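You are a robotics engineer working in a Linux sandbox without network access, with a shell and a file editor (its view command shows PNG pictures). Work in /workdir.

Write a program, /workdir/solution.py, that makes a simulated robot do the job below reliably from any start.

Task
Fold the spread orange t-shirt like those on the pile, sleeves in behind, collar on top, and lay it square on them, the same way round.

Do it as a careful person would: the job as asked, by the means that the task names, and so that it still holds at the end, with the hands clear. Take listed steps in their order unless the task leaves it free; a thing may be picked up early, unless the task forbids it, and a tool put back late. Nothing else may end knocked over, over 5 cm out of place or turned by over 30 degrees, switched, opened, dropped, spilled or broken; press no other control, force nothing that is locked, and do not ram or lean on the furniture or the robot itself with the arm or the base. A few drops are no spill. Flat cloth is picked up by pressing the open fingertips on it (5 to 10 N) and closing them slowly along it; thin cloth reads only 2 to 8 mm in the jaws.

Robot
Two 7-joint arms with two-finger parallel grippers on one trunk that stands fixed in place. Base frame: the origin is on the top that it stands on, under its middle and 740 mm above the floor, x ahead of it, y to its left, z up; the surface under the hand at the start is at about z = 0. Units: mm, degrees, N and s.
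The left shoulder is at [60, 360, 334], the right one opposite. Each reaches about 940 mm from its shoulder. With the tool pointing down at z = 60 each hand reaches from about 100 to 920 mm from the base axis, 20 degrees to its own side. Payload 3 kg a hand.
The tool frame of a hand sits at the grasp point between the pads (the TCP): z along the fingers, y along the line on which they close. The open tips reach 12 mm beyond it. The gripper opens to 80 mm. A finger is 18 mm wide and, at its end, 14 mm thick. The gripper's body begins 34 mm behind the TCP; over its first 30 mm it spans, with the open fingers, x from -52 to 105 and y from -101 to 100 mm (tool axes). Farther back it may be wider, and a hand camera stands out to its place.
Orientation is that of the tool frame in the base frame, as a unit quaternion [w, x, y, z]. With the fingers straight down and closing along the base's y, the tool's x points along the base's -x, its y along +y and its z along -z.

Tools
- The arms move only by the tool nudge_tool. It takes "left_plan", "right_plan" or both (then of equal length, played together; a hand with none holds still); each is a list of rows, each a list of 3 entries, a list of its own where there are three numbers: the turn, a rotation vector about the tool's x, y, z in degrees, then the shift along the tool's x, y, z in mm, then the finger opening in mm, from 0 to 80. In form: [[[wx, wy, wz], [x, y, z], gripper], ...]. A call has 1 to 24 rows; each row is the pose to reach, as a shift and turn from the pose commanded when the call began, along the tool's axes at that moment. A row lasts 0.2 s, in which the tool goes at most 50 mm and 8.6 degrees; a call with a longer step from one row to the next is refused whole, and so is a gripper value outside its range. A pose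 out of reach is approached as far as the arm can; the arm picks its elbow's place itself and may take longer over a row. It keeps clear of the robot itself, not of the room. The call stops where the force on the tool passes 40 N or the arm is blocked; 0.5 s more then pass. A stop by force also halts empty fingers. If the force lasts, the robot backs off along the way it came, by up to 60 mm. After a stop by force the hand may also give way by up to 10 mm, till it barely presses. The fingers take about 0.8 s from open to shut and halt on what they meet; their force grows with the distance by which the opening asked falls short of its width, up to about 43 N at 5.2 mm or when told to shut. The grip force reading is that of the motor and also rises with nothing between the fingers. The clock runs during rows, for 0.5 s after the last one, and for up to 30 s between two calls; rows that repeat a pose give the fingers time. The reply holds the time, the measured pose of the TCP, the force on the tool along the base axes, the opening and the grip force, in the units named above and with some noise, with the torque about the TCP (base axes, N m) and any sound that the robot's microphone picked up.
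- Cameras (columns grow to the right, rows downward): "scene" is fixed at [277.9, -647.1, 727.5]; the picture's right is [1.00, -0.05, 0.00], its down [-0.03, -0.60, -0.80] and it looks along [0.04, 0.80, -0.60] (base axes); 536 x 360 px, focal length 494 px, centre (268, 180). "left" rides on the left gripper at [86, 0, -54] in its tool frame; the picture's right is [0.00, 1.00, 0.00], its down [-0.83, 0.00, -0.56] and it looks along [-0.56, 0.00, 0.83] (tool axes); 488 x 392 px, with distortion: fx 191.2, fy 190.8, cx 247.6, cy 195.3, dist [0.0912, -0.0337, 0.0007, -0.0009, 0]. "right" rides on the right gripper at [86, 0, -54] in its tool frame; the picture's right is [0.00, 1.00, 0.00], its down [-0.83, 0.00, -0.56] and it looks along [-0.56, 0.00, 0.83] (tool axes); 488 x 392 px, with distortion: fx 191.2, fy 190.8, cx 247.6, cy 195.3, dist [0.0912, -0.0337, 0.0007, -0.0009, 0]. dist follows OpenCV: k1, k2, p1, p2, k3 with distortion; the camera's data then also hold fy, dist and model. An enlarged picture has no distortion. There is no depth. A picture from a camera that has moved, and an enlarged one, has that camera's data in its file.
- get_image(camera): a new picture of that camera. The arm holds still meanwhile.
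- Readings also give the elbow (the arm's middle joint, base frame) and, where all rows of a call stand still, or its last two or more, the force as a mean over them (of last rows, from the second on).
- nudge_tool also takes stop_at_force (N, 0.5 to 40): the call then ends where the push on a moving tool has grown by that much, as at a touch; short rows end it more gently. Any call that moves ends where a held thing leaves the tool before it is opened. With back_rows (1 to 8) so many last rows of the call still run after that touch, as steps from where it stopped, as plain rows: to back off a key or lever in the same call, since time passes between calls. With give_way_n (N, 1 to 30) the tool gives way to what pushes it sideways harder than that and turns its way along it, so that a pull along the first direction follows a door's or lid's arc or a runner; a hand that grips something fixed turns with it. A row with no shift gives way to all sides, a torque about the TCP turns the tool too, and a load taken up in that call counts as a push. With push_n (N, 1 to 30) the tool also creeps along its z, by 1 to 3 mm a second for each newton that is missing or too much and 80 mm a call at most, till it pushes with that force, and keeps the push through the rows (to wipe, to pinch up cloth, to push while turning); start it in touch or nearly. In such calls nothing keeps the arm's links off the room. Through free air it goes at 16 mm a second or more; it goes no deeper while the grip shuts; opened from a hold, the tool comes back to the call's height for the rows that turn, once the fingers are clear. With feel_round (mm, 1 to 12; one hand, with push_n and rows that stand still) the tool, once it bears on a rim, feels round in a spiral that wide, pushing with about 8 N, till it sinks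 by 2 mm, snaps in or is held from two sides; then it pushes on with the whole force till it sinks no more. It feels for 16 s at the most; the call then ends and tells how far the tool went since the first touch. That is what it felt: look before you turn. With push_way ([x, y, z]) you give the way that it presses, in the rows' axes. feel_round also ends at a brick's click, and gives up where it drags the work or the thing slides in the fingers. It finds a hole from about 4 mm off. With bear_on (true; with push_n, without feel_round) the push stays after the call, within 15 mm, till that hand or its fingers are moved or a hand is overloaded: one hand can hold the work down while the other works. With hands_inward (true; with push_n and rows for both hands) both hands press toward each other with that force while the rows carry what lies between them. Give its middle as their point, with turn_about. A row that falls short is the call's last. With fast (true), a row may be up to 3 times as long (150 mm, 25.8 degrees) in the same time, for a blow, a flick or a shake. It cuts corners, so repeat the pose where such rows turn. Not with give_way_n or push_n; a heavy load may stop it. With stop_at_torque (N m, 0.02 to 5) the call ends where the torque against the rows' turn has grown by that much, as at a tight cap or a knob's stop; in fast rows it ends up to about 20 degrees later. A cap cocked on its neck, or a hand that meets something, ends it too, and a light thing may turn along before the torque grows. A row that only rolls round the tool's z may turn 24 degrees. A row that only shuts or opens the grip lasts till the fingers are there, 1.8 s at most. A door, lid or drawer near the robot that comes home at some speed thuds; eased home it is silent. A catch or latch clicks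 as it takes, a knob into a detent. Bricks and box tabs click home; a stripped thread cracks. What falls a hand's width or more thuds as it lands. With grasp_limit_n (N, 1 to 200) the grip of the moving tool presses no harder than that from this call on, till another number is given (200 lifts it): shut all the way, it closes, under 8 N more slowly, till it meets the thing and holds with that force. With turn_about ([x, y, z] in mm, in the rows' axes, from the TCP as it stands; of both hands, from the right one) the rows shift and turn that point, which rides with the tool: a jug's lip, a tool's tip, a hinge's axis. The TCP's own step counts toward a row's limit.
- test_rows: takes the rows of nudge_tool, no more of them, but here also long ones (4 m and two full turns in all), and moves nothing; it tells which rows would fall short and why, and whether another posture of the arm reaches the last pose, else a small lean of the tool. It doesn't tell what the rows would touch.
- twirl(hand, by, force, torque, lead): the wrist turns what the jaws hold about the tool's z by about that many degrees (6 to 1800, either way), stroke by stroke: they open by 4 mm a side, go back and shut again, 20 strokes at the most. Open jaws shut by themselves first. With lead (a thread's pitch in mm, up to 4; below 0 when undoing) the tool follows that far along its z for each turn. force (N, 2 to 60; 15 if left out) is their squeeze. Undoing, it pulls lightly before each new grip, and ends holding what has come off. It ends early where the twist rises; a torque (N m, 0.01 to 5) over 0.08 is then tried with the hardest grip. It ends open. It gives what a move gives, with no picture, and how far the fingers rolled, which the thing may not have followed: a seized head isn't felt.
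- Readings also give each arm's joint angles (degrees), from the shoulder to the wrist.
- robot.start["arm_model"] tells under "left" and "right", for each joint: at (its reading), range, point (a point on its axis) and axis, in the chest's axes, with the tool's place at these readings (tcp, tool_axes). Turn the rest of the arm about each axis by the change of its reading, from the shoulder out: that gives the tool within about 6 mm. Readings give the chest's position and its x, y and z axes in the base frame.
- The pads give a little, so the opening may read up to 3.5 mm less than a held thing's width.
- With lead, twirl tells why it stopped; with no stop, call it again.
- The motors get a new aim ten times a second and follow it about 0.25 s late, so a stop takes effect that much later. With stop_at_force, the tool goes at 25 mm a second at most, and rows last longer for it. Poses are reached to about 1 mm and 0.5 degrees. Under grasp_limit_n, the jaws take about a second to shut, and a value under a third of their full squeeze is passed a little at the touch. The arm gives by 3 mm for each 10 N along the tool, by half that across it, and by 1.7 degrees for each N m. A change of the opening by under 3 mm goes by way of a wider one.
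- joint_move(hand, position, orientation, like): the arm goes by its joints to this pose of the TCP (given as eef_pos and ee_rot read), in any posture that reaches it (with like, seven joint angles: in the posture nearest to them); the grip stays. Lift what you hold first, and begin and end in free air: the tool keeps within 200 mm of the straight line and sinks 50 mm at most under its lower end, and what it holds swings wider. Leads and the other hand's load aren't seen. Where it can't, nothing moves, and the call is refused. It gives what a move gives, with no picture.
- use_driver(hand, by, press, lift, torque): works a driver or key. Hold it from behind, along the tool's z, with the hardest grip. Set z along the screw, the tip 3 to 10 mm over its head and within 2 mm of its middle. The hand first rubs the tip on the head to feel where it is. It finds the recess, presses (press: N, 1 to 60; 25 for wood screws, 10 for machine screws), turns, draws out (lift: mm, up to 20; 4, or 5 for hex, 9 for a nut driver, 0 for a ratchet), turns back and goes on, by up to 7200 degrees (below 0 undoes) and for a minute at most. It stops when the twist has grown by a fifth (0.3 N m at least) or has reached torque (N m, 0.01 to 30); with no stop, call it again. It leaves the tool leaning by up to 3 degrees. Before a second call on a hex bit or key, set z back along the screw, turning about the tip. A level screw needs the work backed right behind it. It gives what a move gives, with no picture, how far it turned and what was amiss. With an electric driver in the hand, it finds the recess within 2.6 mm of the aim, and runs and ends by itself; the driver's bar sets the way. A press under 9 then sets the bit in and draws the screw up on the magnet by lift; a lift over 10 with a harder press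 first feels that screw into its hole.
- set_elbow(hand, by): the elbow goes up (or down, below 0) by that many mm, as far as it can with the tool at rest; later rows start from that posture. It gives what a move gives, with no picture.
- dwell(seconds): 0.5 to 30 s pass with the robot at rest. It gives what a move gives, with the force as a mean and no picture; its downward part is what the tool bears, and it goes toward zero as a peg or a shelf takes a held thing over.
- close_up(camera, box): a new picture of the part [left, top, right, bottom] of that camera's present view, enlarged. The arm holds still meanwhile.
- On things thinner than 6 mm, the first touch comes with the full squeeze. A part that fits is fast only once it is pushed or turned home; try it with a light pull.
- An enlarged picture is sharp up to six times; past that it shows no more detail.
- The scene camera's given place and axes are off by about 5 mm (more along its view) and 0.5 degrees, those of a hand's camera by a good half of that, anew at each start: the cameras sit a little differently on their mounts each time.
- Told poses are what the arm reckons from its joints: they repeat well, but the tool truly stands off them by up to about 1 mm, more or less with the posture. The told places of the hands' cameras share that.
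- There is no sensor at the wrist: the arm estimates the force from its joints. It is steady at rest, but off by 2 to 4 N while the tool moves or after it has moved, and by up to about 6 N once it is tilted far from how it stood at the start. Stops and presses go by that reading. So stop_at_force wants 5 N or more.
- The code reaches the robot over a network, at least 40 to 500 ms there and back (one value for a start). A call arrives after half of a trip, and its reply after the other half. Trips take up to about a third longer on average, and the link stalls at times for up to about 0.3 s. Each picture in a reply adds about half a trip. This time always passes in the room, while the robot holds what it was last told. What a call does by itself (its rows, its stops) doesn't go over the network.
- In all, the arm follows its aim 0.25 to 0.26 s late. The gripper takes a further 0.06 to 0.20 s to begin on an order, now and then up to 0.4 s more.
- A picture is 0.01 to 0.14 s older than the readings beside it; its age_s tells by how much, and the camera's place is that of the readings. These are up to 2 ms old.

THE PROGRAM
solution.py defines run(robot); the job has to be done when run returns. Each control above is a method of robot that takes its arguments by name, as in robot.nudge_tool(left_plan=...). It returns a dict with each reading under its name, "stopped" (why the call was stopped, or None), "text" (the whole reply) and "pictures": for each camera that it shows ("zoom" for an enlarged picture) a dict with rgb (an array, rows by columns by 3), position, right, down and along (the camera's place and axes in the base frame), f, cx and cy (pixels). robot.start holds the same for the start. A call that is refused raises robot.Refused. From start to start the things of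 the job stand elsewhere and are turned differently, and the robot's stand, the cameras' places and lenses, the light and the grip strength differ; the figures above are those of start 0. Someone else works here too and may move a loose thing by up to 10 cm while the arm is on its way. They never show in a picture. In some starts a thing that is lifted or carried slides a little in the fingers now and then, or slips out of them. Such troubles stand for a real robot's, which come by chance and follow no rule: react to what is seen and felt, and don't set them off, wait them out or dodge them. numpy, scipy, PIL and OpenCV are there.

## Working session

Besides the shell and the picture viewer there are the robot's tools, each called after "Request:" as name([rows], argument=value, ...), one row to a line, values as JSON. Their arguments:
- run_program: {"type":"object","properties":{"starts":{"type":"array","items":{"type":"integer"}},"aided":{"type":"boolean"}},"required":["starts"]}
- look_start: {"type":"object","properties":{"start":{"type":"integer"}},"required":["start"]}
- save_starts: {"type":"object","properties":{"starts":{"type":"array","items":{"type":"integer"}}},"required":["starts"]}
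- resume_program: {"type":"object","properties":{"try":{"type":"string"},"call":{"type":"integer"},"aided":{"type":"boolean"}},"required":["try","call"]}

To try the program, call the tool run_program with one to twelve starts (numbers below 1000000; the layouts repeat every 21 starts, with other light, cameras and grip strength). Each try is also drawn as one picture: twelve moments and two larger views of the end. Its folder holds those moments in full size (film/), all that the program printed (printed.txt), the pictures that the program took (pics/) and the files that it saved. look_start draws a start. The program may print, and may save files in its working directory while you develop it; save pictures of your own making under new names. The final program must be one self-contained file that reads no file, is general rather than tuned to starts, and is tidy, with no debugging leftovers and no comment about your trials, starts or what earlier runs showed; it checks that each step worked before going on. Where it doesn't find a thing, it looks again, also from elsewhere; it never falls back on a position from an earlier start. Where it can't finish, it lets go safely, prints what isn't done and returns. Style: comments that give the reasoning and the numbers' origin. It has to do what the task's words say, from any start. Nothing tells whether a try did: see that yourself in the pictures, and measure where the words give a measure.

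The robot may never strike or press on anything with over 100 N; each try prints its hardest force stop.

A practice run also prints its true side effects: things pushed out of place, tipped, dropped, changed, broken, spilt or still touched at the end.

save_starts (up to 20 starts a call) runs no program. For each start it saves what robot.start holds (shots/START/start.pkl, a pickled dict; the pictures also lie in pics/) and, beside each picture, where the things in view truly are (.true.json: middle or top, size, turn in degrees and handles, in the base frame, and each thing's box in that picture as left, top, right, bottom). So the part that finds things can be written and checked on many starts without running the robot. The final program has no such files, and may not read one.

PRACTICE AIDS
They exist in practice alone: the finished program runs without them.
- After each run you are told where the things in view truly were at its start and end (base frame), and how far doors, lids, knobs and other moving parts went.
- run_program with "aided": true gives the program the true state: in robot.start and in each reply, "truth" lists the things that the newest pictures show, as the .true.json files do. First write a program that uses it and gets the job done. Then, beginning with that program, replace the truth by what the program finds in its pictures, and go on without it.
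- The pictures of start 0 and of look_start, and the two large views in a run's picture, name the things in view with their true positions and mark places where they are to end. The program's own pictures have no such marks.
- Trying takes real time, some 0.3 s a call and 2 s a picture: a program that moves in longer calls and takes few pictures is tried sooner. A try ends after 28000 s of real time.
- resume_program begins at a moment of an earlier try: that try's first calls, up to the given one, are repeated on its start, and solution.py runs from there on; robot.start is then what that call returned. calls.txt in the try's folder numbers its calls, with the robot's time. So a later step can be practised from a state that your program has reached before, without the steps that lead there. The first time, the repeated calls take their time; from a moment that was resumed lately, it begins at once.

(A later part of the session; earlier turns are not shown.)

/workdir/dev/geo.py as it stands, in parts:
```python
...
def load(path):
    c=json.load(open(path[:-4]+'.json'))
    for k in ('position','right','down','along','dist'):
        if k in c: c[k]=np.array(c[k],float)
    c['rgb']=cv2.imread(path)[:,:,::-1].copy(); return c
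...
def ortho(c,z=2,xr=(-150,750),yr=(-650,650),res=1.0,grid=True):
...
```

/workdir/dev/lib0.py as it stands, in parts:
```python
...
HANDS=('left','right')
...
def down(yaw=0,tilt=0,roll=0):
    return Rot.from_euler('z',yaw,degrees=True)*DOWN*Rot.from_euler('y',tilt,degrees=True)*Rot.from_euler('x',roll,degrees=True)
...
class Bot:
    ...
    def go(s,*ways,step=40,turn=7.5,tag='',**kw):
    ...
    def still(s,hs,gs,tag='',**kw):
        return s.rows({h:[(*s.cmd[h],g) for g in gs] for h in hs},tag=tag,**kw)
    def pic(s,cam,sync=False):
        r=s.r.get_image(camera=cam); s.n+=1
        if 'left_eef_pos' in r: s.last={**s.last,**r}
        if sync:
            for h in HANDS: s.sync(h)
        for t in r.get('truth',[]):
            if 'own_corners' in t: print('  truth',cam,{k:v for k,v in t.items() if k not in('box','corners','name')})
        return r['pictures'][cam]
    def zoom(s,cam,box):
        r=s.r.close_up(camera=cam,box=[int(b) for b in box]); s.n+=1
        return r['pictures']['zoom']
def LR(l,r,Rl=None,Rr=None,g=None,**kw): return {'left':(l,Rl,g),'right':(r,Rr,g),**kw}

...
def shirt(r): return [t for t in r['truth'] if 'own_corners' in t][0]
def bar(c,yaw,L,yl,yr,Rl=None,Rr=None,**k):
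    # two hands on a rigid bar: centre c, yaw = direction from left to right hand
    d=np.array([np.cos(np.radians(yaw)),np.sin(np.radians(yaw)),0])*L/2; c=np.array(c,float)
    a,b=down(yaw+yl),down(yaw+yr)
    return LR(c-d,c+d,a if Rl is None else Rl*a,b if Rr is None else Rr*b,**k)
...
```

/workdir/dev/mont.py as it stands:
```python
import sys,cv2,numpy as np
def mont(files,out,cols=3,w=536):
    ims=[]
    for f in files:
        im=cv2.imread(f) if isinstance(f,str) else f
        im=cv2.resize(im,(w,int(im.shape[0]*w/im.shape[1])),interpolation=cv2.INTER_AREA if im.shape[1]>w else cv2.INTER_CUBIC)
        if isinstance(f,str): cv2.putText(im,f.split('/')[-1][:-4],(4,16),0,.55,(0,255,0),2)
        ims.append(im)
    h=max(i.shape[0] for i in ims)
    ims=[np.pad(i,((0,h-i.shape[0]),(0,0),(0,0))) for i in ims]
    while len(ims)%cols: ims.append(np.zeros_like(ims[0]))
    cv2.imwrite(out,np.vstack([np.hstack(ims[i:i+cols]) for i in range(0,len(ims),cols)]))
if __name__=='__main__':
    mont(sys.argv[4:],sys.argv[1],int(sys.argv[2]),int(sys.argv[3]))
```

View /workdir/dev/m.png

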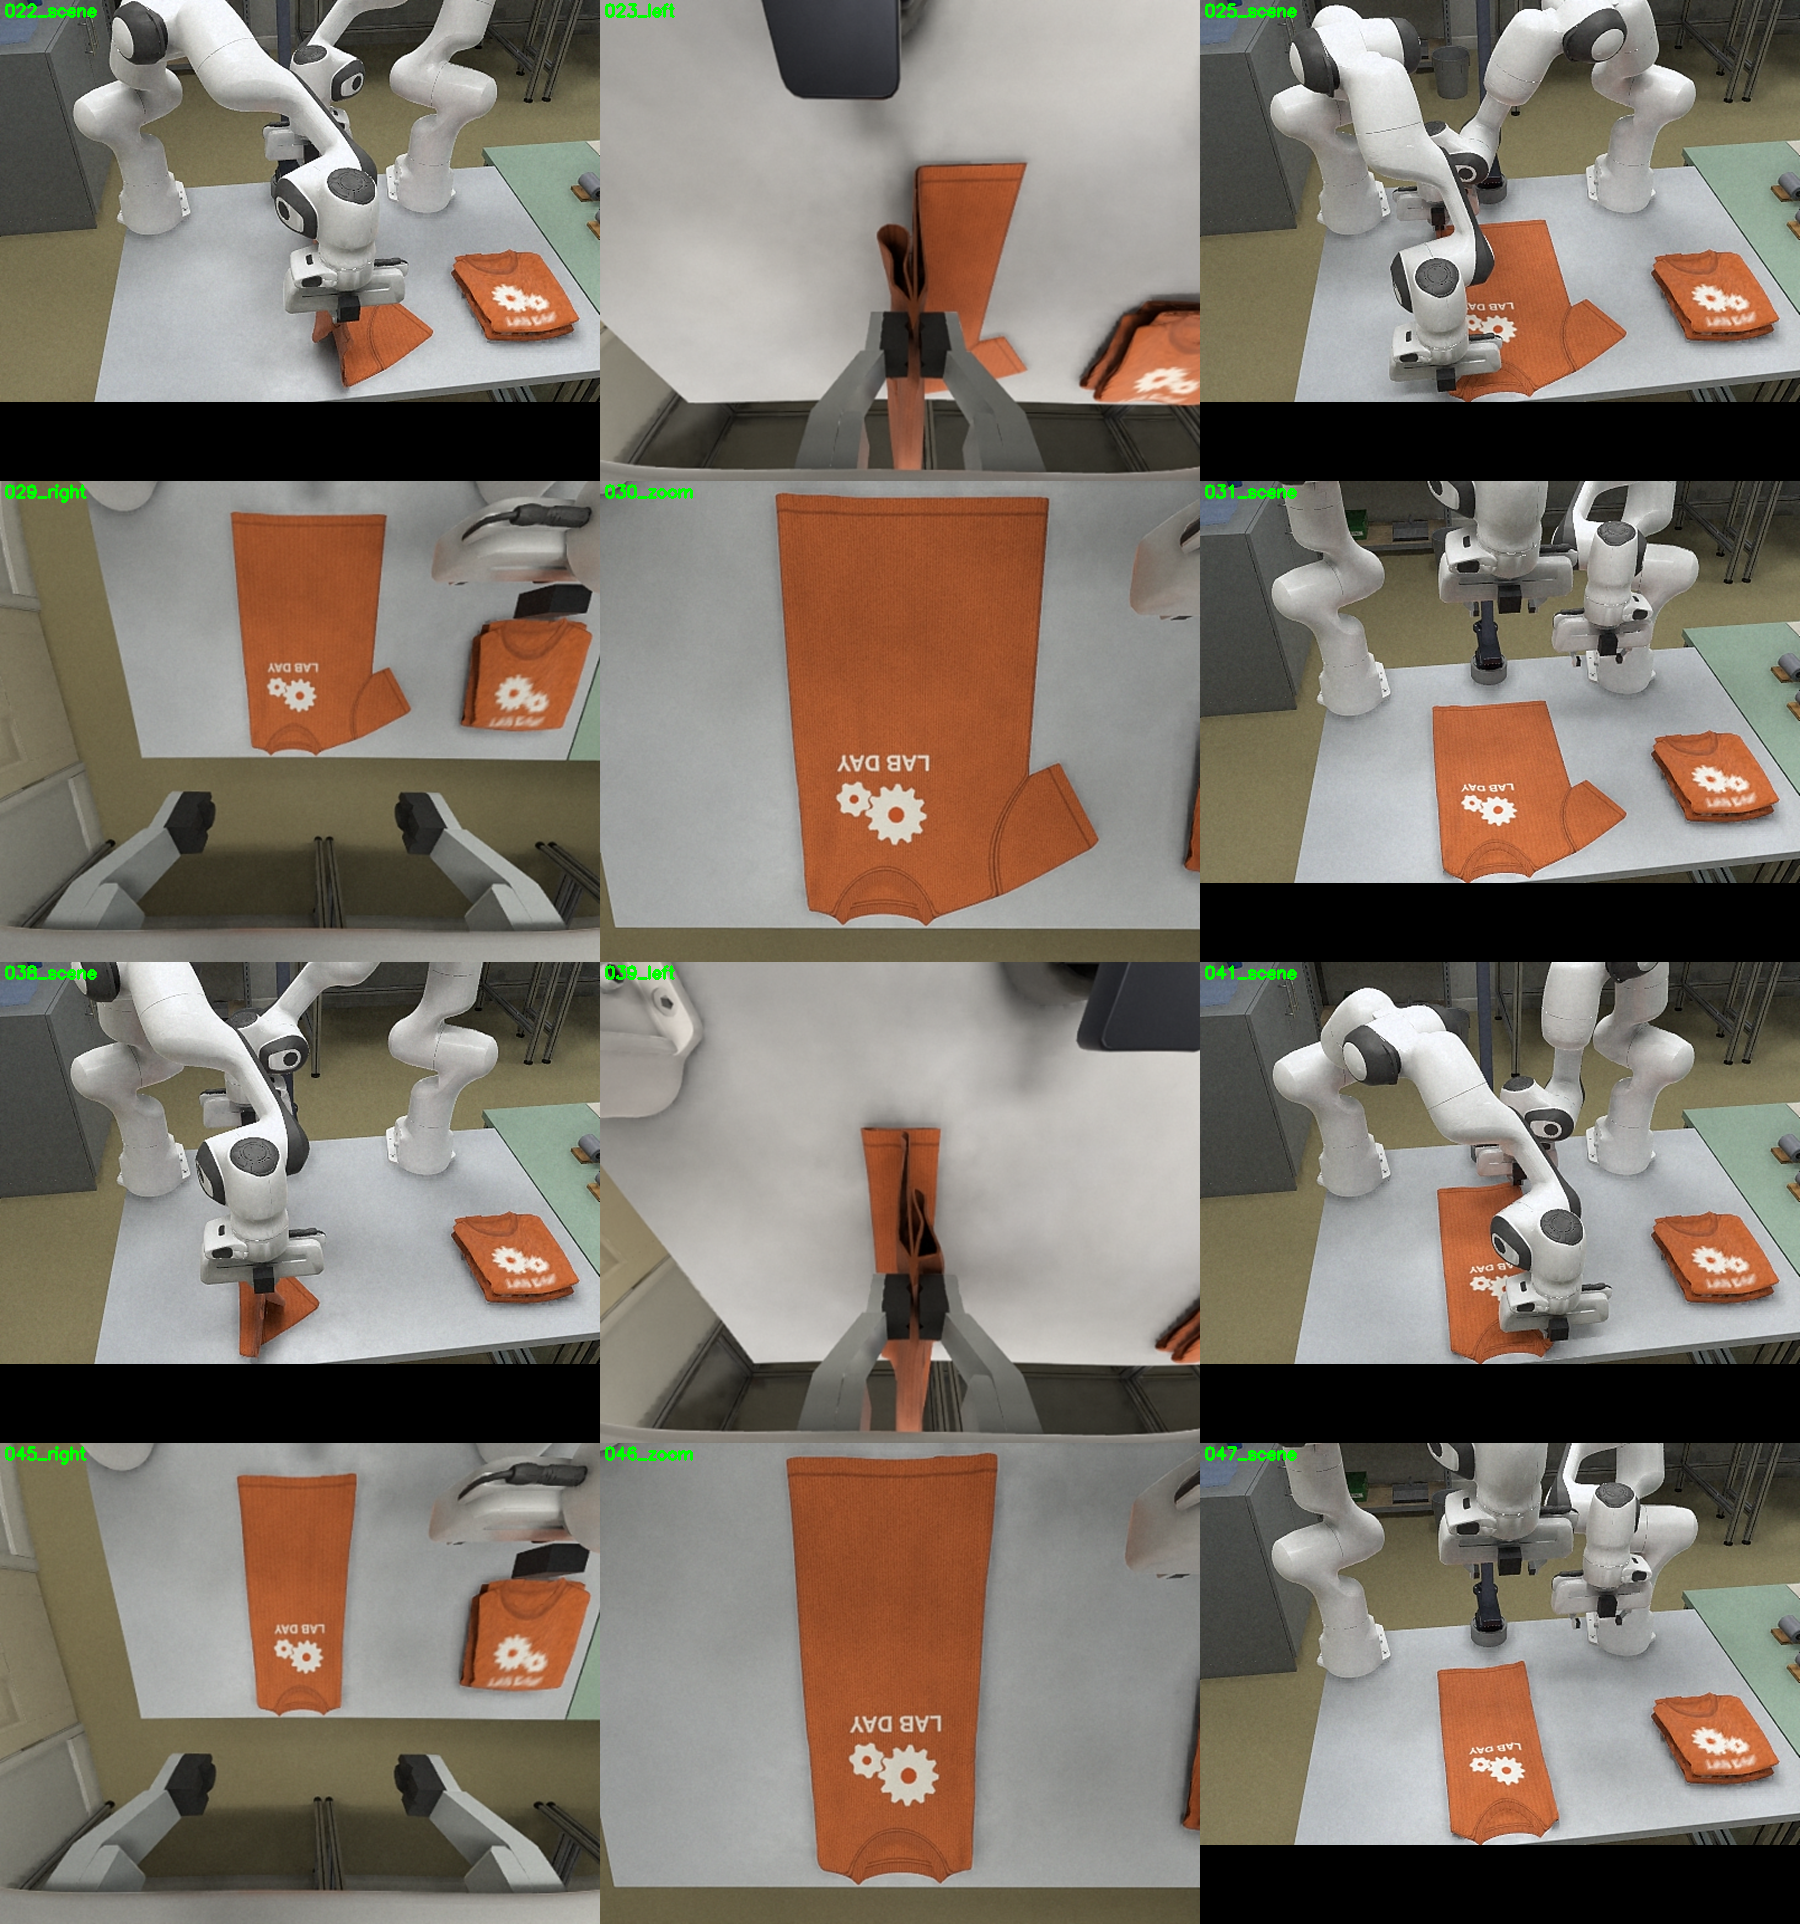

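```bash
cd /workdir; ls runs; tail -5 runs/008_start18/calls.txt; grep '^\[' runs/008_start18/printed.txt | cut -c1-200 | head -14; cd dev; python3 - <<'E'
from geo import *
a=ortho(load('../runs/008_start18/pics/030_zoom.png'),z=5,xr=(100,660),yr=(-200,260),res=.7)
b=ortho(load('../runs/008_start18/pics/046_zoom.png'),z=8,xr=(100,660),yr=(-200,160),res=.7)
cv2.imwrite('m.png',np.hstack([a,b]))
E
```

```text
002_start1
004_start18
005_start18
006_start18
007_start18
008_start18
32 64.0 s nudge_tool
33 67.8 s nudge_tool
34 68.2 s get_image
35 68.7 s close_up
36 69.2 s get_image
[1] over t=22.7 real=9  | l [147.5, -122.9, 17.1] e2 F[0.4, -0.8, 1.1] w35.9 g0.1 | r [593.8, -125.9, 18.1] e2 F[0.1, -0.9, 0.1] w35.4 g0.1
[2] press t=24.2 real=20  | l [147.6, -123.4, 15.1] e3 F[-0.1, -0.1, 6.0] w35.9 g0.1 | r [594.0, -125.0, 14.3] e4 F[-1.0, -0.1, 8.1] w35.4 g0.0
[3] close t=30.0 real=62  | l [147.6, -123.5, 15.0] e3 F[2.6, 0.0, 6.0] w4.4 g12.8 | r [594.0, -125.3, 14.5] e3 F[0.0, -0.5, 6.7] w3.3 g41.0
[4] lift t=32.9 real=84  | l [147.2, 32.3, 188.2] e2 F[2.3, -0.1, -0.5] w4.6 g11.7 | r [595.6, 28.9, 186.2] e3 F[-0.3, -1.4, 0.1] w3.3 g40.9
[7] lay t=37.7 real=123  | l [146.3, -140.7, 23.7] e2 F[1.2, -1.7, 2.0] w4.6 g12.7 | r [594.7, -143.8, 22.7] e3 F[0.9, -0.2, 1.4] w3.3 g40.9
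[9] open t=39.7 real=138  | l [146.2, -140.5, 23.5] e2 F[1.3, -0.6, 1.1] w29.7 g0.2 | r [594.8, -143.6, 22.9] e3 F[1.4, -0.2, 0.9] w30.4 g0.1
[10] look t=43.4 real=147  | l [299.3, 201.3, 250.2] e1 F[1.4, -1.9, 0.0] w80.1 g0.0 | r [448.2, -20.0, 478.3] e2 F[-0.4, -0.6, 0.0] w80.1 g0.0
[14] over t=49.8 real=157  | l [150.8, 51.8, 16.5] e2 F[-0.1, -0.9, 1.9] w36.3 g0.0 | r [596.3, 52.1, 18.9] e1 F[-0.1, -1.1, 1.5] w36.5 g0.0
[15] press t=51.8 real=169  | l [150.6, 51.5, 15.1] e3 F[0.6, -0.6, 4.5] w36.3 g0.0 | r [596.5, 52.4, 14.6] e4 F[-0.8, 0.3, 3.2] w35.9 g0.1
[16] close t=54.2 real=190  | l [150.9, 51.5, 14.8] e3 F[2.1, 0.8, 7.0] w3.3 g40.2 | r [596.8, 52.5, 14.4] e3 F[-2.2, -2.2, 7.7] w3.3 g41.5
[17] lift t=57.1 real=214  | l [149.1, -107.3, 186.1] e2 F[1.2, -1.8, -1.0] w3.3 g41.3 | r [597.2, -106.4, 185.1] e1 F[0.7, -0.2, 0.3] w3.3 g41.0
[20] lay t=61.9 real=272  | l [149.2, 54.6, 28.6] e2 F[1.4, -0.6, 0.8] w3.3 g40.9 | r [597.6, 55.6, 28.0] e2 F[-0.9, -0.8, 1.7] w3.3 g40.8
[22] open t=64.0 real=292  | l [149.2, 54.6, 28.4] e2 F[0.9, -0.6, 1.3] w30.4 g0.1 | r [597.3, 55.4, 27.7] e1 F[-0.1, 0.0, 1.5] w30.4 g0.0
[23] look t=67.8 real=302  | l [300.8, 199.5, 251.6] e2 F[0.8, -2.2, -0.3] w80.1 g0.0 | r [450.4, -20.1, 479.7] e1 F[0.7, 0.3, 0.4] w79.6 g0.0
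```

View /workdir/dev/m.png

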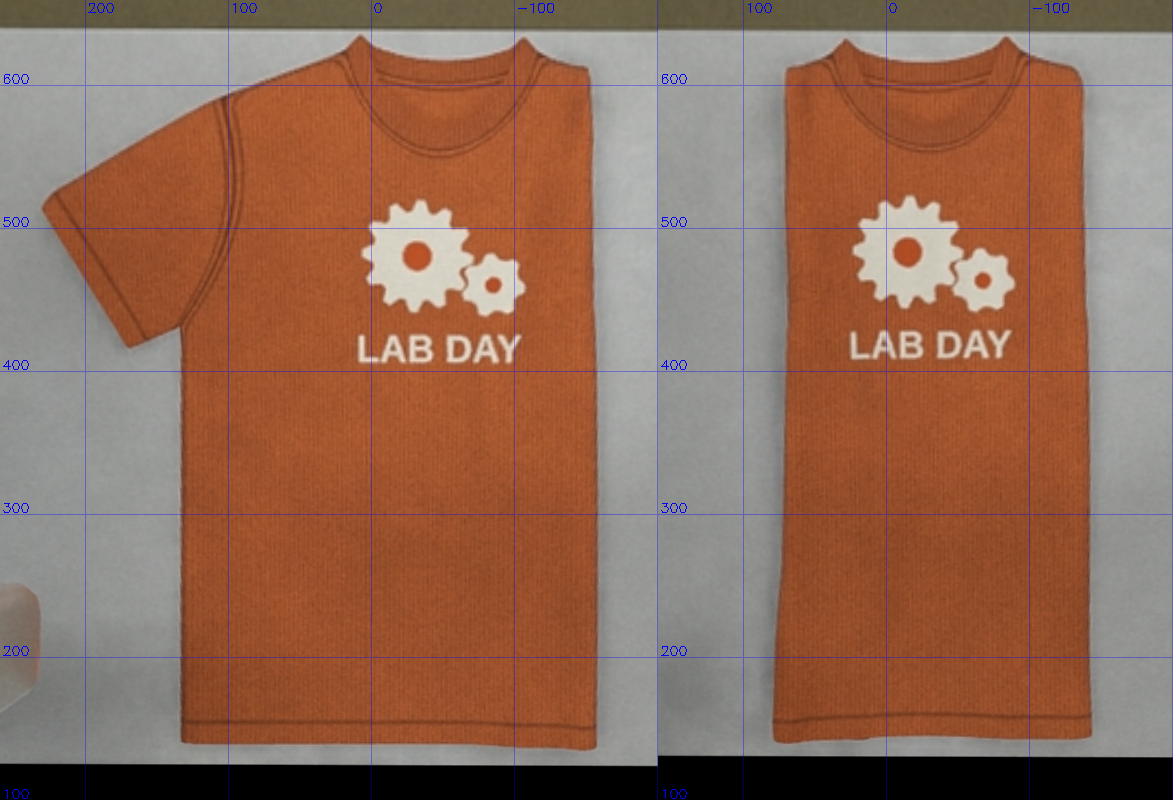

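```bash
cd /workdir; cat > dev/e6.py <<'E'
def main(b):
    g=40; p=np.array([384,-32.])
    b.go(LR([*p,150],[480,-380,300],down(-90),down(0,18),g),{'left':([*p,22],None,None)},tag='over',turn=8.4)
    b.still(['left'],[g]*4,push_n=7,tag='press')
    b.still(['left'],[0],push_n=7,tag='close')
    b.pic('scene')
    L=lambda x,y,z,yaw=None,**k:{'left':([x,y,z],None if yaw is None else down(yaw),None),**k}
    b.go(L(*p,60),L(*p,320),step=25,tag='lift')
    b.pic('scene'); b.pic('left')
    b.go(L(370,200,320,0),L(312,448,310,90),turn=7,tag='carry')
    b.pic('scene')
    b.go(L(335,448,275),L(525,448,85),L(542,448,72),step=18,tag='lay')
    b.pic('scene')
    b.still(['left'],[30],tag='open')
    b.go(L(542,448,140),{'left':([500,440,400],down(0,18),80)},tag='look')
    b.pic('left',True); b.zoom('left',[160,30,340,230]); b.zoom('scene',[360,190,536,320])
E
cat dev/lib0.py dev/e6.py > solution.py
```

```text
(no output)
```

Request:
resume_program(try="008_start18", call=36, aided=true)

```text
start 18: the program ran to its end; ended at 103 s after 17 calls; force stops 0; side effects: none; picture: runs/009_start18/film.png
truly, at the start (base frame, mm): spread orange t-shirt middle [361.0, -11.0, 2.0], its own corners (two of the hem, then the upper outer ends) [[88.0, 150.0, 2.0], [116.0, -213.0, 3.0], [509.0, -275.0, 3.0], [466.0, 272.0, 2.0]], the middle of its top edge [584.0, 6.0, 2.0], 100% lying open; folded orange t-shirt middle [437.0, 446.0, 31.0], turned 91.0 degrees; folded orange t-shirt middle [440.0, 442.0, 10.0], turned 89.0 degrees
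truly, at the end (base frame, mm): spread orange t-shirt middle [411.0, 452.0, 60.0], its own corners (two of the hem, then the upper outer ends) [[305.0, 349.0, 29.0], [395.0, 486.0, 43.0], [295.0, 455.0, 29.0], [308.0, 393.0, 18.0]], the middle of its top edge [332.0, 457.0, 55.0], 24% lying open; folded orange t-shirt middle [437.0, 446.0, 31.0], turned 91.0 degrees; folded orange t-shirt middle [440.0, 442.0, 10.0], turned 89.0 degrees
 | r [480.3, -379.3, 298.1] e2 F[-0.2, -1.4, 0.8] w39.6 g0.1
[2] press t=75.1 real=15  | l [386.5, -32.3, 15.3] e7 F[-1.2, 1.0, 9.0] w39.8 g0.1 | r [480.3, -379.1, 298.2] e2 F[0.1, -1.2, 1.0] w39.6 g0.1
[3] close t=77.6 real=35  | l [386.2, -32.2, 14.9] e3 F[1.7, -1.0, 6.5] w3.5 g41.2 | r [480.3, -379.2, 298.1] e2 F[0.3, -1.1, 1.1] w39.6 g0.0
  truth scene {'centre': [395.0, -35.0, 6.0], 'top_z': 30.0, 'own_corners': [[153.0, 21.0, 2.0], [158.0, -78.0, 2.0], [505.0, 11.0, 1.0], [506.0, -61.0, 5.0]], 'lies_open': 0.51, 'neck': [598.0, -32.0, 2.0]}
[5] lift t=81.7 real=70  | l [384.2, -31.2, 319.8] e1 F[0.5, -1.0, 0.2] w3.5 g40.5 | r [480.3, -379.2, 298.0] e2 F[-0.6, -0.6, 0.9] w39.6 g0.0
  truth scene {'centre': [387.0, -30.0, 170.0], 'top_z': 321.0, 'own_corners': [[393.0, 54.0, 50.0], [358.0, -93.0, 37.0], [385.0, -26.0, 47.0], [378.0, 6.0, 53.0]], 'lies_open': 0.14, 'neck': [401.0, -33.0, 95.0]}
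  truth left {'centre': [387.0, -30.0, 170.0], 'top_z': 321.0, 'own_corners': [[397.0, 54.0, 50.0], [351.0, -92.0, 37.0], [385.0, -26.0, 47.0], [379.0, 7.0, 53.0]], 'lies_open': 0.14, 'neck': [401.0, -34.0, 94.0]}
[8] carry t=86.5 real=103  | l [369.7, 200.6, 319.4] e1 F[2.9, -0.7, -0.3] w3.3 g41.1 | r [480.3, -379.1, 298.1] e2 F[-0.3, -0.6, -0.4] w39.6 g0.0
[9] carry t=90.0 real=128  | l [310.5, 448.3, 309.5] e2 F[1.7, -0.1, -0.4] w3.3 g41.1 | r [480.3, -379.2, 298.1] e2 F[0.3, -1.6, -0.3] w39.6 g0.1
  truth scene {'centre': [309.0, 451.0, 158.0], 'top_z': 309.0, 'own_corners': [[308.0, 369.0, 33.0], [388.0, 488.0, 43.0], [313.0, 446.0, 37.0], [314.0, 415.0, 38.0]], 'lies_open': 0.14, 'neck': [290.0, 458.0, 83.0]}
[11] lay t=95.4 real=183  | l [541.5, 449.4, 71.8] e1 F[1.9, -1.2, 2.5] w3.3 g41.3 | r [480.3, -379.2, 298.1] e2 F[-0.3, -0.8, 0.0] w39.6 g0.0
  truth scene {'centre': [412.0, 452.0, 60.0], 'top_z': 93.0, 'own_corners': [[305.0, 348.0, 31.0], [395.0, 486.0, 43.0], [296.0, 452.0, 29.0], [308.0, 393.0, 20.0]], 'lies_open': 0.24, 'neck': [333.0, 455.0, 57.0]}
[13] open t=97.4 real=200  | l [541.7, 449.3, 71.7] e1 F[2.6, -1.2, 1.3] w30.4 g0.0 | r [480.3, -379.2, 298.1] e2 F[0.0, -0.9, 0.1] w39.6 g0.0
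[14] look t=101.3 real=209  | l [498.1, 441.4, 400.2] e2 F[-0.5, -0.9, 0.1] w79.6 g0.1 | r [480.3, -379.2, 298.0] e2 F[-1.0, -1.2, 0.4] w39.6 g0.1
  truth left {'centre': [411.0, 452.0, 60.0], 'top_z': 95.0, 'own_corners': [[305.0, 349.0, 29.0], [395.0, 486.0, 43.0], [295.0, 455.0, 29.0], [308.0, 393.0, 18.0]], 'lies_open': 0.24, 'neck': [332.0, 457.0, 55.0]}
```

```bash
cd /workdir; R=$(ls -d runs/* | tail -1); python3 dev/mont.py dev/m.png 3 600 $(ls $R/pics/*.png | tail -8)
```

```text
(no output)
```

View /workdir/dev/m.png

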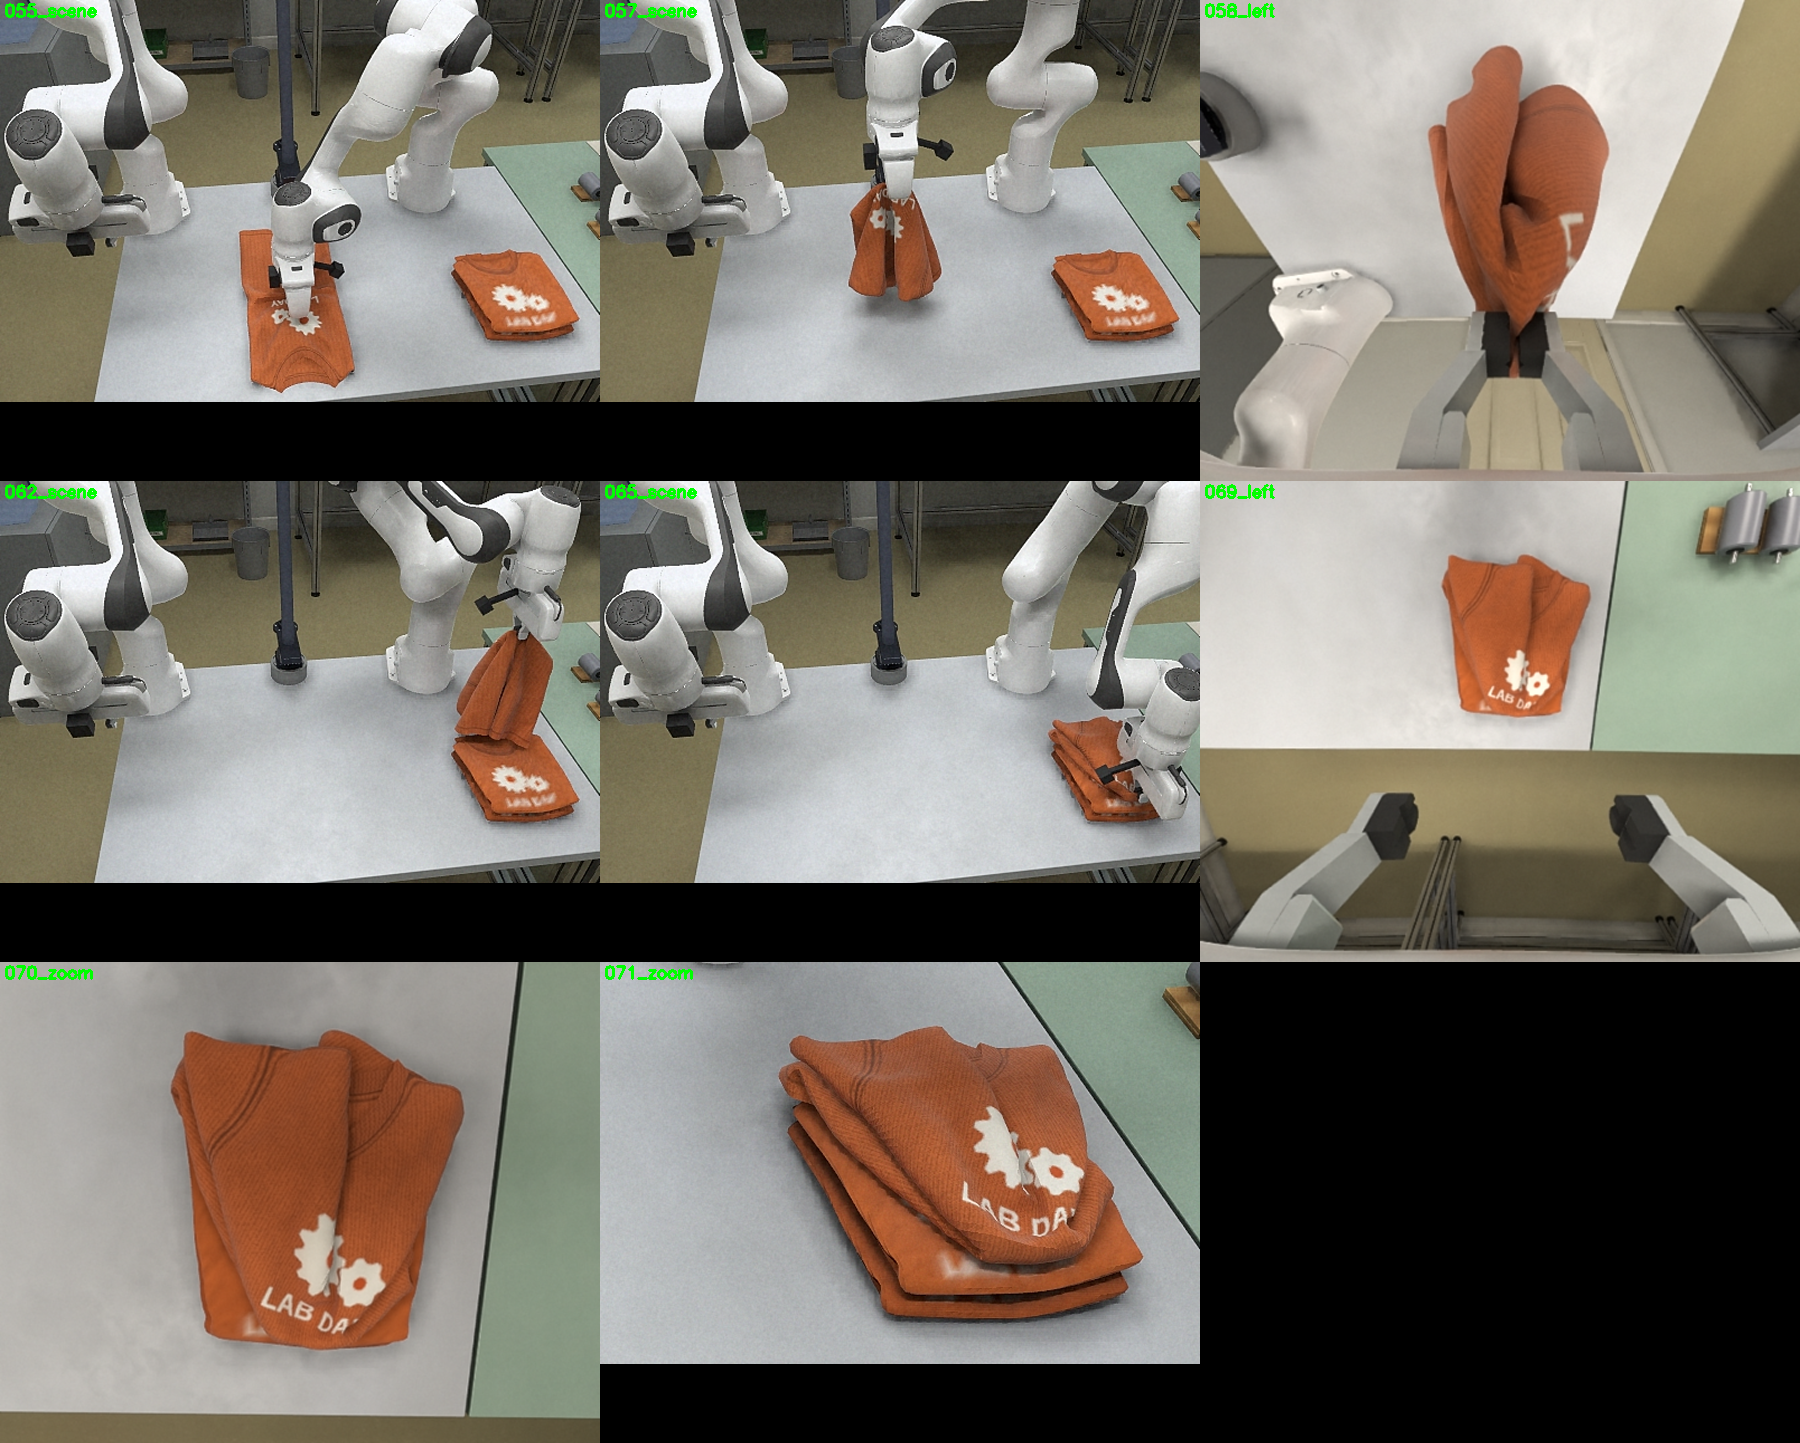

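```bash
cd /workdir; cat > dev/e7.py <<'E'
def main(b):
    c0=np.array([387,-32,0.]); c1=np.array([420,-10,0.]); L=350
    B=lambda c,y,**k: bar(c,y,L,0,180,**k)
    b.go(LR([260,50,200],[520,-32,300],down(0),down(90),80),B(c0+[0,0,100],0),B(c0+[0,0,24],0),tag='over',turn=8.4)
    b.still(HANDS,[80]*4,push_n=4,tag='press')
    zl,zr=b.cmd['left'][0][2],b.cmd['right'][0][2]
    ws=[]
    for i in range(1,21):
        f=i/20; w=B(c0+(c1-c0)*f+[-25*np.sin(np.pi*f),0,0],-90*f)
        w['left'][0][2]=zl; w['right'][0][2]=zr; ws.append(w)
    b.go(*ws,push_n=4,tag='spin')
    b.go(B(c1+[0,0,90],-90),LR([420,330,300],[450,-20,480],down(-20),down(0,18),80),tag='look',turn=8.4)
    b.pic('right',True); b.zoom('right',[120,20,370,240])
    T=shirt(b.last); nk=np.array(T['neck'],float)
    c=np.array([(nk[0]+T['centre'][0])/2,nk[1]+233,0]); g=40; L=166
    B=lambda c,y,t=0,**k: bar(c,y,L,0,180,Rr=Rot.from_rotvec(np.radians(t)*np.array([-np.sin(np.radians(y)),np.cos(np.radians(y)),0])),**k)
    b.go(LR(c+[-150,150,200],c+[110,0,300],down(0),down(110),g),B(c+[0,0,130],0),B(c+[0,0,22],0),tag='over',turn=8.4)
    b.still(HANDS,[g]*4,push_n=7,tag='press')
    b.still(HANDS,[0],push_n=7,tag='close')
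    b.pic('scene')
    L=168
    b.go(B(c+[0,0,60],0),B(c+[0,0,305],0),step=25,tag='lift')
    b.pic('scene'); b.pic('left')
    ws=[B(c+[0,0,305]+(np.array([322,448,0])-c)*f,-90*f,20*f) for f in np.linspace(0,1,21)[1:]]
    b.go(*ws,tag='carry')
    b.pic('scene')
    for t in (25,30,35,40):
        w=B([542,448,72],-90,t); p0,R0=b.cmd['right']; p,R,_=w['right']
        print(t,b.r.test_rows(right_plan=[[(R0.inv()*R).as_rotvec(degrees=True).tolist(),R0.inv().apply(p-p0).tolist(),0]])['text'][:400])
    b.go(B([340,448,272],-90,20),B([527,448,85],-90,35),B([542,448,74],-90,36),step=18,tag='lay')
    b.pic('scene')
    b.still(HANDS,[30],tag='open')
    b.go(B([542,448,140],-90,36),LR([500,440,400],[480,-50,300],down(0,18),down(30),80),tag='look')
    b.pic('left',True); b.zoom('left',[160,30,340,230]); b.zoom('scene',[360,190,536,320])
E
python3 - <<'E'
import numpy as np
from scipy.spatial.transform import Rotation as Rot
y=-90;print(Rot.from_rotvec(np.radians(35)*np.array([-np.sin(np.radians(y)),np.cos(np.radians(y)),0])).apply([0,0,-1]))
E
cat dev/lib0.py dev/e7.py > solution.py
```

```text
[-3.51214273e-17  5.73576436e-01 -8.19152044e-01]
```

Request:
resume_program(try="008_start18", call=36, aided=true)

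```text
start 18: the program ran to its end; ended at 97 s after 9 calls; force stops 0; side effects: none; picture: runs/010_start18/film.png
truly, at the start (base frame, mm): spread orange t-shirt middle [361.0, -11.0, 2.0], its own corners (two of the hem, then the upper outer ends) [[88.0, 150.0, 2.0], [116.0, -213.0, 3.0], [509.0, -275.0, 3.0], [466.0, 272.0, 2.0]], the middle of its top edge [584.0, 6.0, 2.0], 100% lying open; folded orange t-shirt middle [437.0, 446.0, 31.0], turned 91.0 degrees; folded orange t-shirt middle [440.0, 442.0, 10.0], turned 89.0 degrees
truly, at the end (base frame, mm): spread orange t-shirt middle [408.0, -19.0, 6.0], its own corners (two of the hem, then the upper outer ends) [[446.0, 242.0, 2.0], [345.0, 229.0, 1.0], [461.0, -139.0, 1.0], [389.0, -142.0, 5.0]], the middle of its top edge [422.0, -238.0, 2.0], 56% lying open
[1] over t=75.3 real=9  | l [214.1, -32.4, 24.1] e2 F[1.4, -0.7, 0.2] w80.1 g0.1 | r [562.3, -30.0, 24.0] e2 F[0.7, -2.3, 0.3] w79.6 g0.1
[2] press t=77.1 real=21  | l [214.1, -32.4, 20.2] e4 F[2.5, -2.2, 2.0] w80.1 g0.1 | r [561.8, -29.8, 20.2] e4 F[-0.5, -1.0, 0.8] w79.6 g0.1
[3] spin t=82.0 real=54  | l [420.7, 165.9, 16.9] e2 F[0.7, 0.3, 3.8] w79.9 g0.2 | r [419.7, -183.7, 16.8] e3 F[2.5, 0.3, 4.1] w79.4 g0.0
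[4] look t=85.7 real=66  | l [418.9, 331.1, 300.2] e2 F[1.2, 0.5, 1.0] w80.1 g0.0 | r [449.7, -20.1, 480.2] e0 F[0.1, 0.1, 0.2] w79.6 g0.1
  truth right {'centre': [408.0, -19.0, 6.0], 'top_z': 24.0, 'own_corners': [[446.0, 242.0, 2.0], [345.0, 229.0, 1.0], [461.0, -139.0, 1.0], [389.0, -142.0, 5.0]], 'lies_open': 0.56, 'neck': [422.0, -238.0, 2.0]}
[7] over t=90.3 real=71  | l [276.6, 158.6, 206.9] e1 F[1.0, -0.8, 1.9] w40.0 g0.1 | r [519.5, -5.5, 312.3] e1 F[-0.5, -0.4, 1.9] w39.6 g0.1
[8] over t=96.1 real=76 stopped in row 13 (left hand): the arm was blocked (arm near the robot's body); the commanded pose is now the measured one | l [332.5, -6.5, 66.5] e45 F[1.1, -0.1, 1.2] w40.0 g0.0 | r [496.9, -5.1, 66.7] e45 F[0.9, -2.1, 1.9] w39.6 g0.0
SHORT [] [[-50.2, -51.1, 111.4, 138.2, 73.6, 49.0, 5.4], [-24.0, 59.6, 65.3, 117.8, -69.8, 56.7, -99.8]]
  truth scene {'centre': [408.0, -19.0, 6.0], 'top_z': 24.0, 'own_corners': [[446.0, 242.0, 2.0], [345.0, 229.0, 1.0], [461.0, -139.0, 1.0], [389.0, -142.0, 5.0]], 'lies_open': 0.56, 'neck': [422.0, -238.0, 2.0]}
```

```bash
cd /workdir; R=$(ls -d runs/* | tail -1); cut -c1-230 $R/printed.txt | head -50; python3 dev/mont.py dev/m.png 3 600 $(ls $R/pics/*.png | tail -9)
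```

```text
[1] over t=75.3 real=9  | l [214.1, -32.4, 24.1] e2 F[1.4, -0.7, 0.2] w80.1 g0.1 | r [562.3, -30.0, 24.0] e2 F[0.7, -2.3, 0.3] w79.6 g0.1
[2] press t=77.1 real=21  | l [214.1, -32.4, 20.2] e4 F[2.5, -2.2, 2.0] w80.1 g0.1 | r [561.8, -29.8, 20.2] e4 F[-0.5, -1.0, 0.8] w79.6 g0.1
[3] spin t=82.0 real=54  | l [420.7, 165.9, 16.9] e2 F[0.7, 0.3, 3.8] w79.9 g0.2 | r [419.7, -183.7, 16.8] e3 F[2.5, 0.3, 4.1] w79.4 g0.0
[4] look t=85.7 real=66  | l [418.9, 331.1, 300.2] e2 F[1.2, 0.5, 1.0] w80.1 g0.0 | r [449.7, -20.1, 480.2] e0 F[0.1, 0.1, 0.2] w79.6 g0.1
  truth right {'centre': [408.0, -19.0, 6.0], 'top_z': 24.0, 'own_corners': [[446.0, 242.0, 2.0], [345.0, 229.0, 1.0], [461.0, -139.0, 1.0], [389.0, -142.0, 5.0]], 'lies_open': 0.56, 'neck': [422.0, -238.0, 2.0]}
[7] over t=90.3 real=71  | l [276.6, 158.6, 206.9] e1 F[1.0, -0.8, 1.9] w40.0 g0.1 | r [519.5, -5.5, 312.3] e1 F[-0.5, -0.4, 1.9] w39.6 g0.1
[8] over t=96.1 real=76 stopped in row 13 (left hand): the arm was blocked (arm near the robot's body); the commanded pose is now the measured one | l [332.5, -6.5, 66.5] e45 F[1.1, -0.1, 1.2] w40.0 g0.0 | r [496.9, -5.1, 66.7] e4
SHORT [] [[-50.2, -51.1, 111.4, 138.2, 73.6, 49.0, 5.4], [-24.0, 59.6, 65.3, 117.8, -69.8, 56.7, -99.8]]
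  truth scene {'centre': [408.0, -19.0, 6.0], 'top_z': 24.0, 'own_corners': [[446.0, 242.0, 2.0], [345.0, 229.0, 1.0], [461.0, -139.0, 1.0], [389.0, -142.0, 5.0]], 'lies_open': 0.56, 'neck': [422.0, -238.0, 2.0]}
```

View /workdir/dev/m.png

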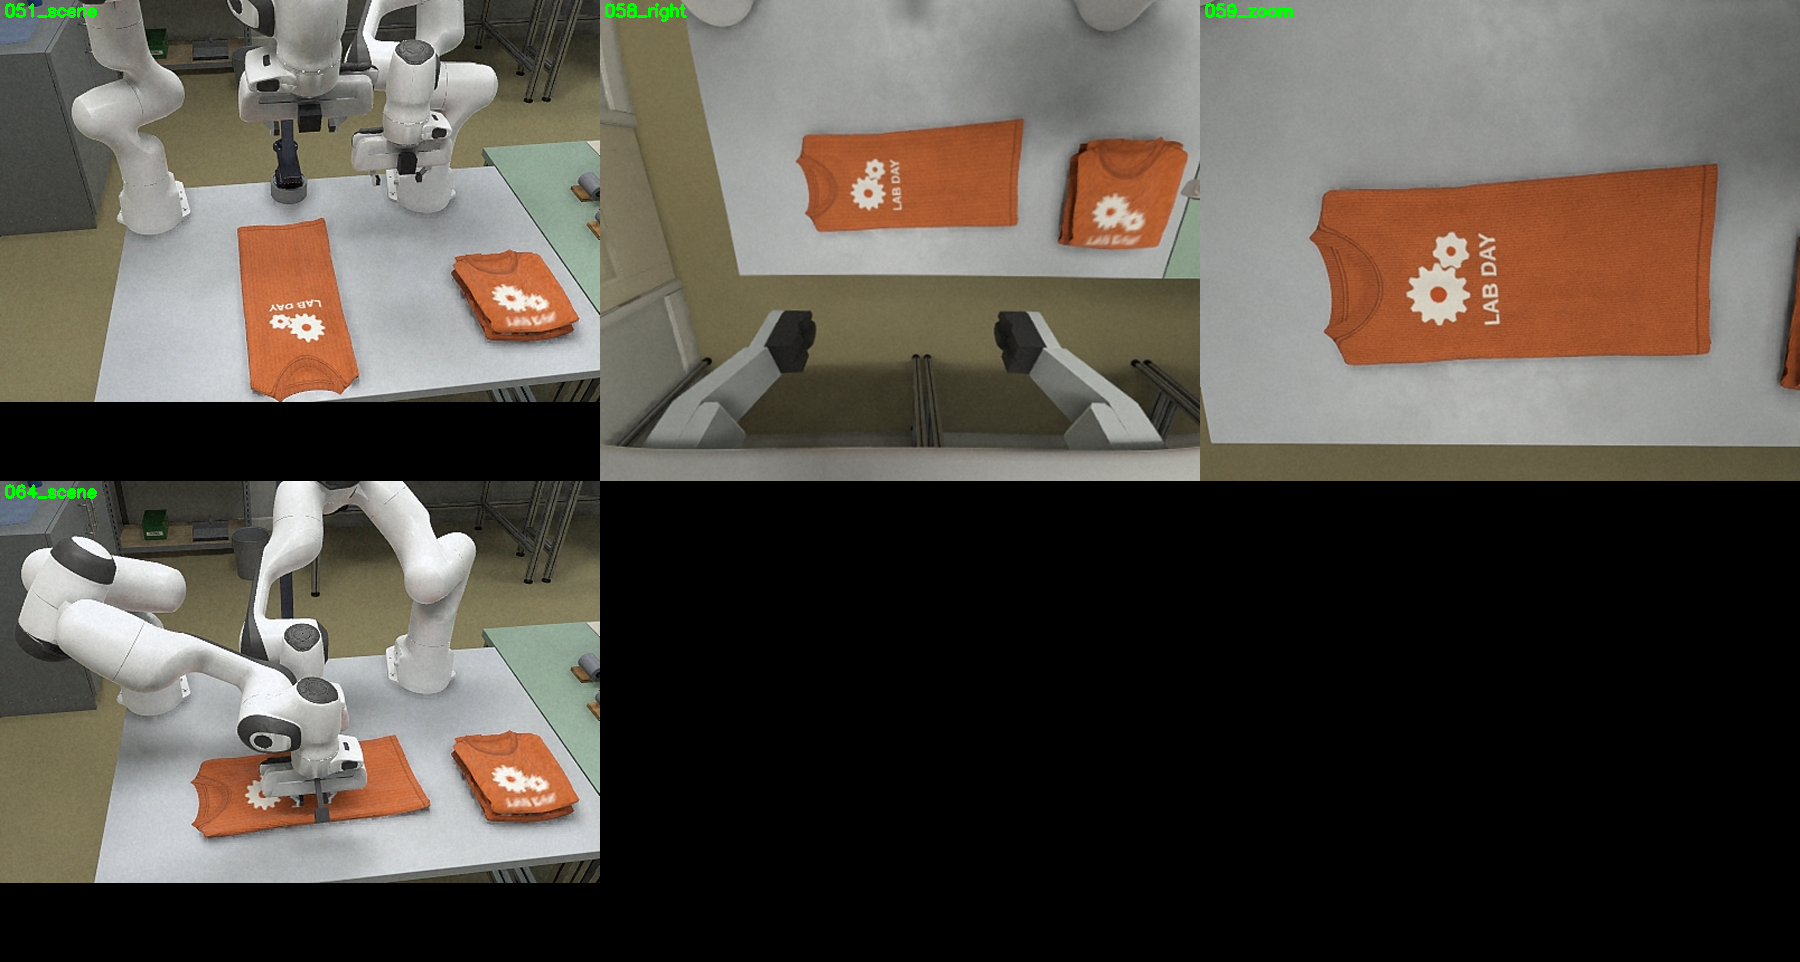

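```bash
cd /workdir; cat > dev/vis0.py <<'E'
def project(c,P):
    d=np.asarray(P,float)-c['position']
    z=d@c['along']; x=(d@c['right'])/z; y=(d@c['down'])/z
    ok=z>1
    if c.get('dist') is not None:
        k1,k2,p1,p2,k3=c['dist']; r2=x*x+y*y; ok=ok&(r2<2.8)
        s=1+k1*r2+k2*r2*r2+k3*r2**3
        x,y=x*s+2*p1*x*y+p2*(r2+2*x*x),y*s+p1*(r2+2*y*y)+2*p2*x*y
    return np.where(ok,c['f']*x+c['cx'],-99),np.where(ok,c.get('fy',c['f'])*y+c['cy'],-99)
def blob(c,z,near):
    X,Y=np.meshgrid(np.arange(0,700.),np.arange(-450,650.),indexing='ij')
    u,v=project(c,np.dstack([X,Y,0*X+z]))
    im=cv2.remap(c['rgb'],(u-.5).astype('f4'),(v-.5).astype('f4'),cv2.INTER_LINEAR).astype(float)
    m=((im[...,0]-im[...,1])>.25*im[...,0]+8).astype('u1')
    cs=[k[:,0,::-1]+[0,-450] for k in cv2.findContours(m,cv2.RETR_EXTERNAL,cv2.CHAIN_APPROX_NONE)[0] if cv2.contourArea(k)>1e4]
    return min(cs,key=lambda k:np.linalg.norm(k.mean(0)-near)).astype(float)
def strip(k,yaw):
    for _ in range(3):
        u=np.array([np.cos(np.radians(yaw)),np.sin(np.radians(yaw))]); v=np.array([-u[1],u[0]])
        a,l=k@u,k@v; A=np.linspace(a.min()+25,a.max()-60,20)
        hi=np.array([l[abs(a-x)<2].max() for x in A]); lo=np.array([l[abs(a-x)<2].min() for x in A])
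        s,i=np.polyfit(A,(hi+lo)/2,1); y0=yaw; yaw+=np.degrees(np.arctan(s))
    print('strip yaw',y0,'len',a.max()-a.min(),'widths',(hi-lo).round()[::3])
    am=(a.min()+a.max())/2
    return am*u+(s*am+i)*v,y0,u
E
cat > dev/e7.py <<'E'
def tilt(y,t): return Rot.from_rotvec(np.radians(t)*np.array([-np.sin(np.radians(y)),np.cos(np.radians(y)),0]))
def main(b):
    c0=np.array([387,-32,0.]); c1=np.array([420,-10,0.]); L=350
    B=lambda c,y,**k: bar(c,y,L,0,180,**k)
    b.go(LR([260,50,200],[520,-32,300],down(0),down(90),80),B(c0+[0,0,100],0),B(c0+[0,0,22],0),tag='over',turn=8.4)
    b.still(HANDS,[80]*5,push_n=7,tag='press')
    zl,zr=b.cmd['left'][0][2],b.cmd['right'][0][2]
    ws=[]
    for i in range(1,21):
        f=i/20; w=B(c0+(c1-c0)*f+[-25*np.sin(np.pi*f),0,0],-90*f)
        w['left'][0][2]=zl; w['right'][0][2]=zr; ws.append(w)
    b.go(*ws,push_n=6,tag='spin')
    b.go(B(c1+[0,0,90],-90),LR([420,330,300],[450,-20,480],down(-20),down(0,18),80),tag='look',turn=8.4)
    b.pic('right',True); c,yaw,u=strip(blob(b.zoom('right',[120,20,370,240]),8,c1[:2]),-90)
    c=np.r_[c-3*u,0]; y0=yaw+90; g=40; L=166
    B=lambda c,y,t=17,**k: bar(c,y,L,0,180,Rl=tilt(y,-15),Rr=tilt(y,t),**k)
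    b.go(LR(c+[-150,150,200],c+[110,0,300],down(0),down(110),g),{'right':B(c+[0,0,130],y0)['right']},B(c+[0,0,130],y0),B(c+[0,0,24],y0),tag='over',turn=8.4)
    print(b.last['text'])
    b.still(HANDS,[g]*5,push_n=7,push_way=[0,0,1],tag='press')
    b.still(HANDS,[0],push_n=7,tag='close')
    b.pic('scene')
    L=168
    b.go(B(c+[0,0,60],y0),B(c+[0,0,305],y0),step=25,tag='lift')
    b.pic('scene'); b.pic('left')
    ws=[B(c+[0,0,305]+(np.array([322,448,0])-c)*f,y0+(-90-y0)*f,17+3*f) for f in np.linspace(0,1,21)[1:]]
    b.go(*ws,tag='carry')
    b.pic('scene')
    for t in (25,30,35,40):
        w=B([542,448,72],-90,t); p0,R0=b.cmd['right']; p,R,_=w['right']
        print(t,b.r.test_rows(right_plan=[[(R0.inv()*R).as_rotvec(degrees=True).tolist(),R0.inv().apply(p-p0).tolist(),0]])['text'][:400])
    b.go(B([340,448,272],-90,20),B([527,448,85],-90,35),B([542,448,74],-90,36),step=18,tag='lay')
    b.pic('scene')
    b.still(HANDS,[30],tag='open')
    b.go(B([542,448,140],-90,36),LR([500,440,400],[480,-50,300],down(0,18),down(30),80),tag='look')
    b.pic('left',True); b.zoom('left',[160,30,340,230]); b.zoom('scene',[360,190,536,320])
E
sed -i 's/,push_way=\[0,0,1\]//' dev/e7.py
cat dev/lib0.py dev/vis0.py dev/e7.py > solution.py; cd dev; python3 - <<'E'
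from geo import load
import numpy as np,cv2
exec(open('vis0.py').read())
print(strip(blob(load('../runs/010_start18/pics/059_zoom.png'),8,[420,0]),-90))
E
```

```text
strip yaw -86.90642142831794 len 491.74189438037513 widths [224. 219. 214. 212. 207. 206. 207.]
(array([409.82766732,  -3.67082973]), np.float64(-86.90642142831794), array([ 0.0539669 , -0.99854272]))
```

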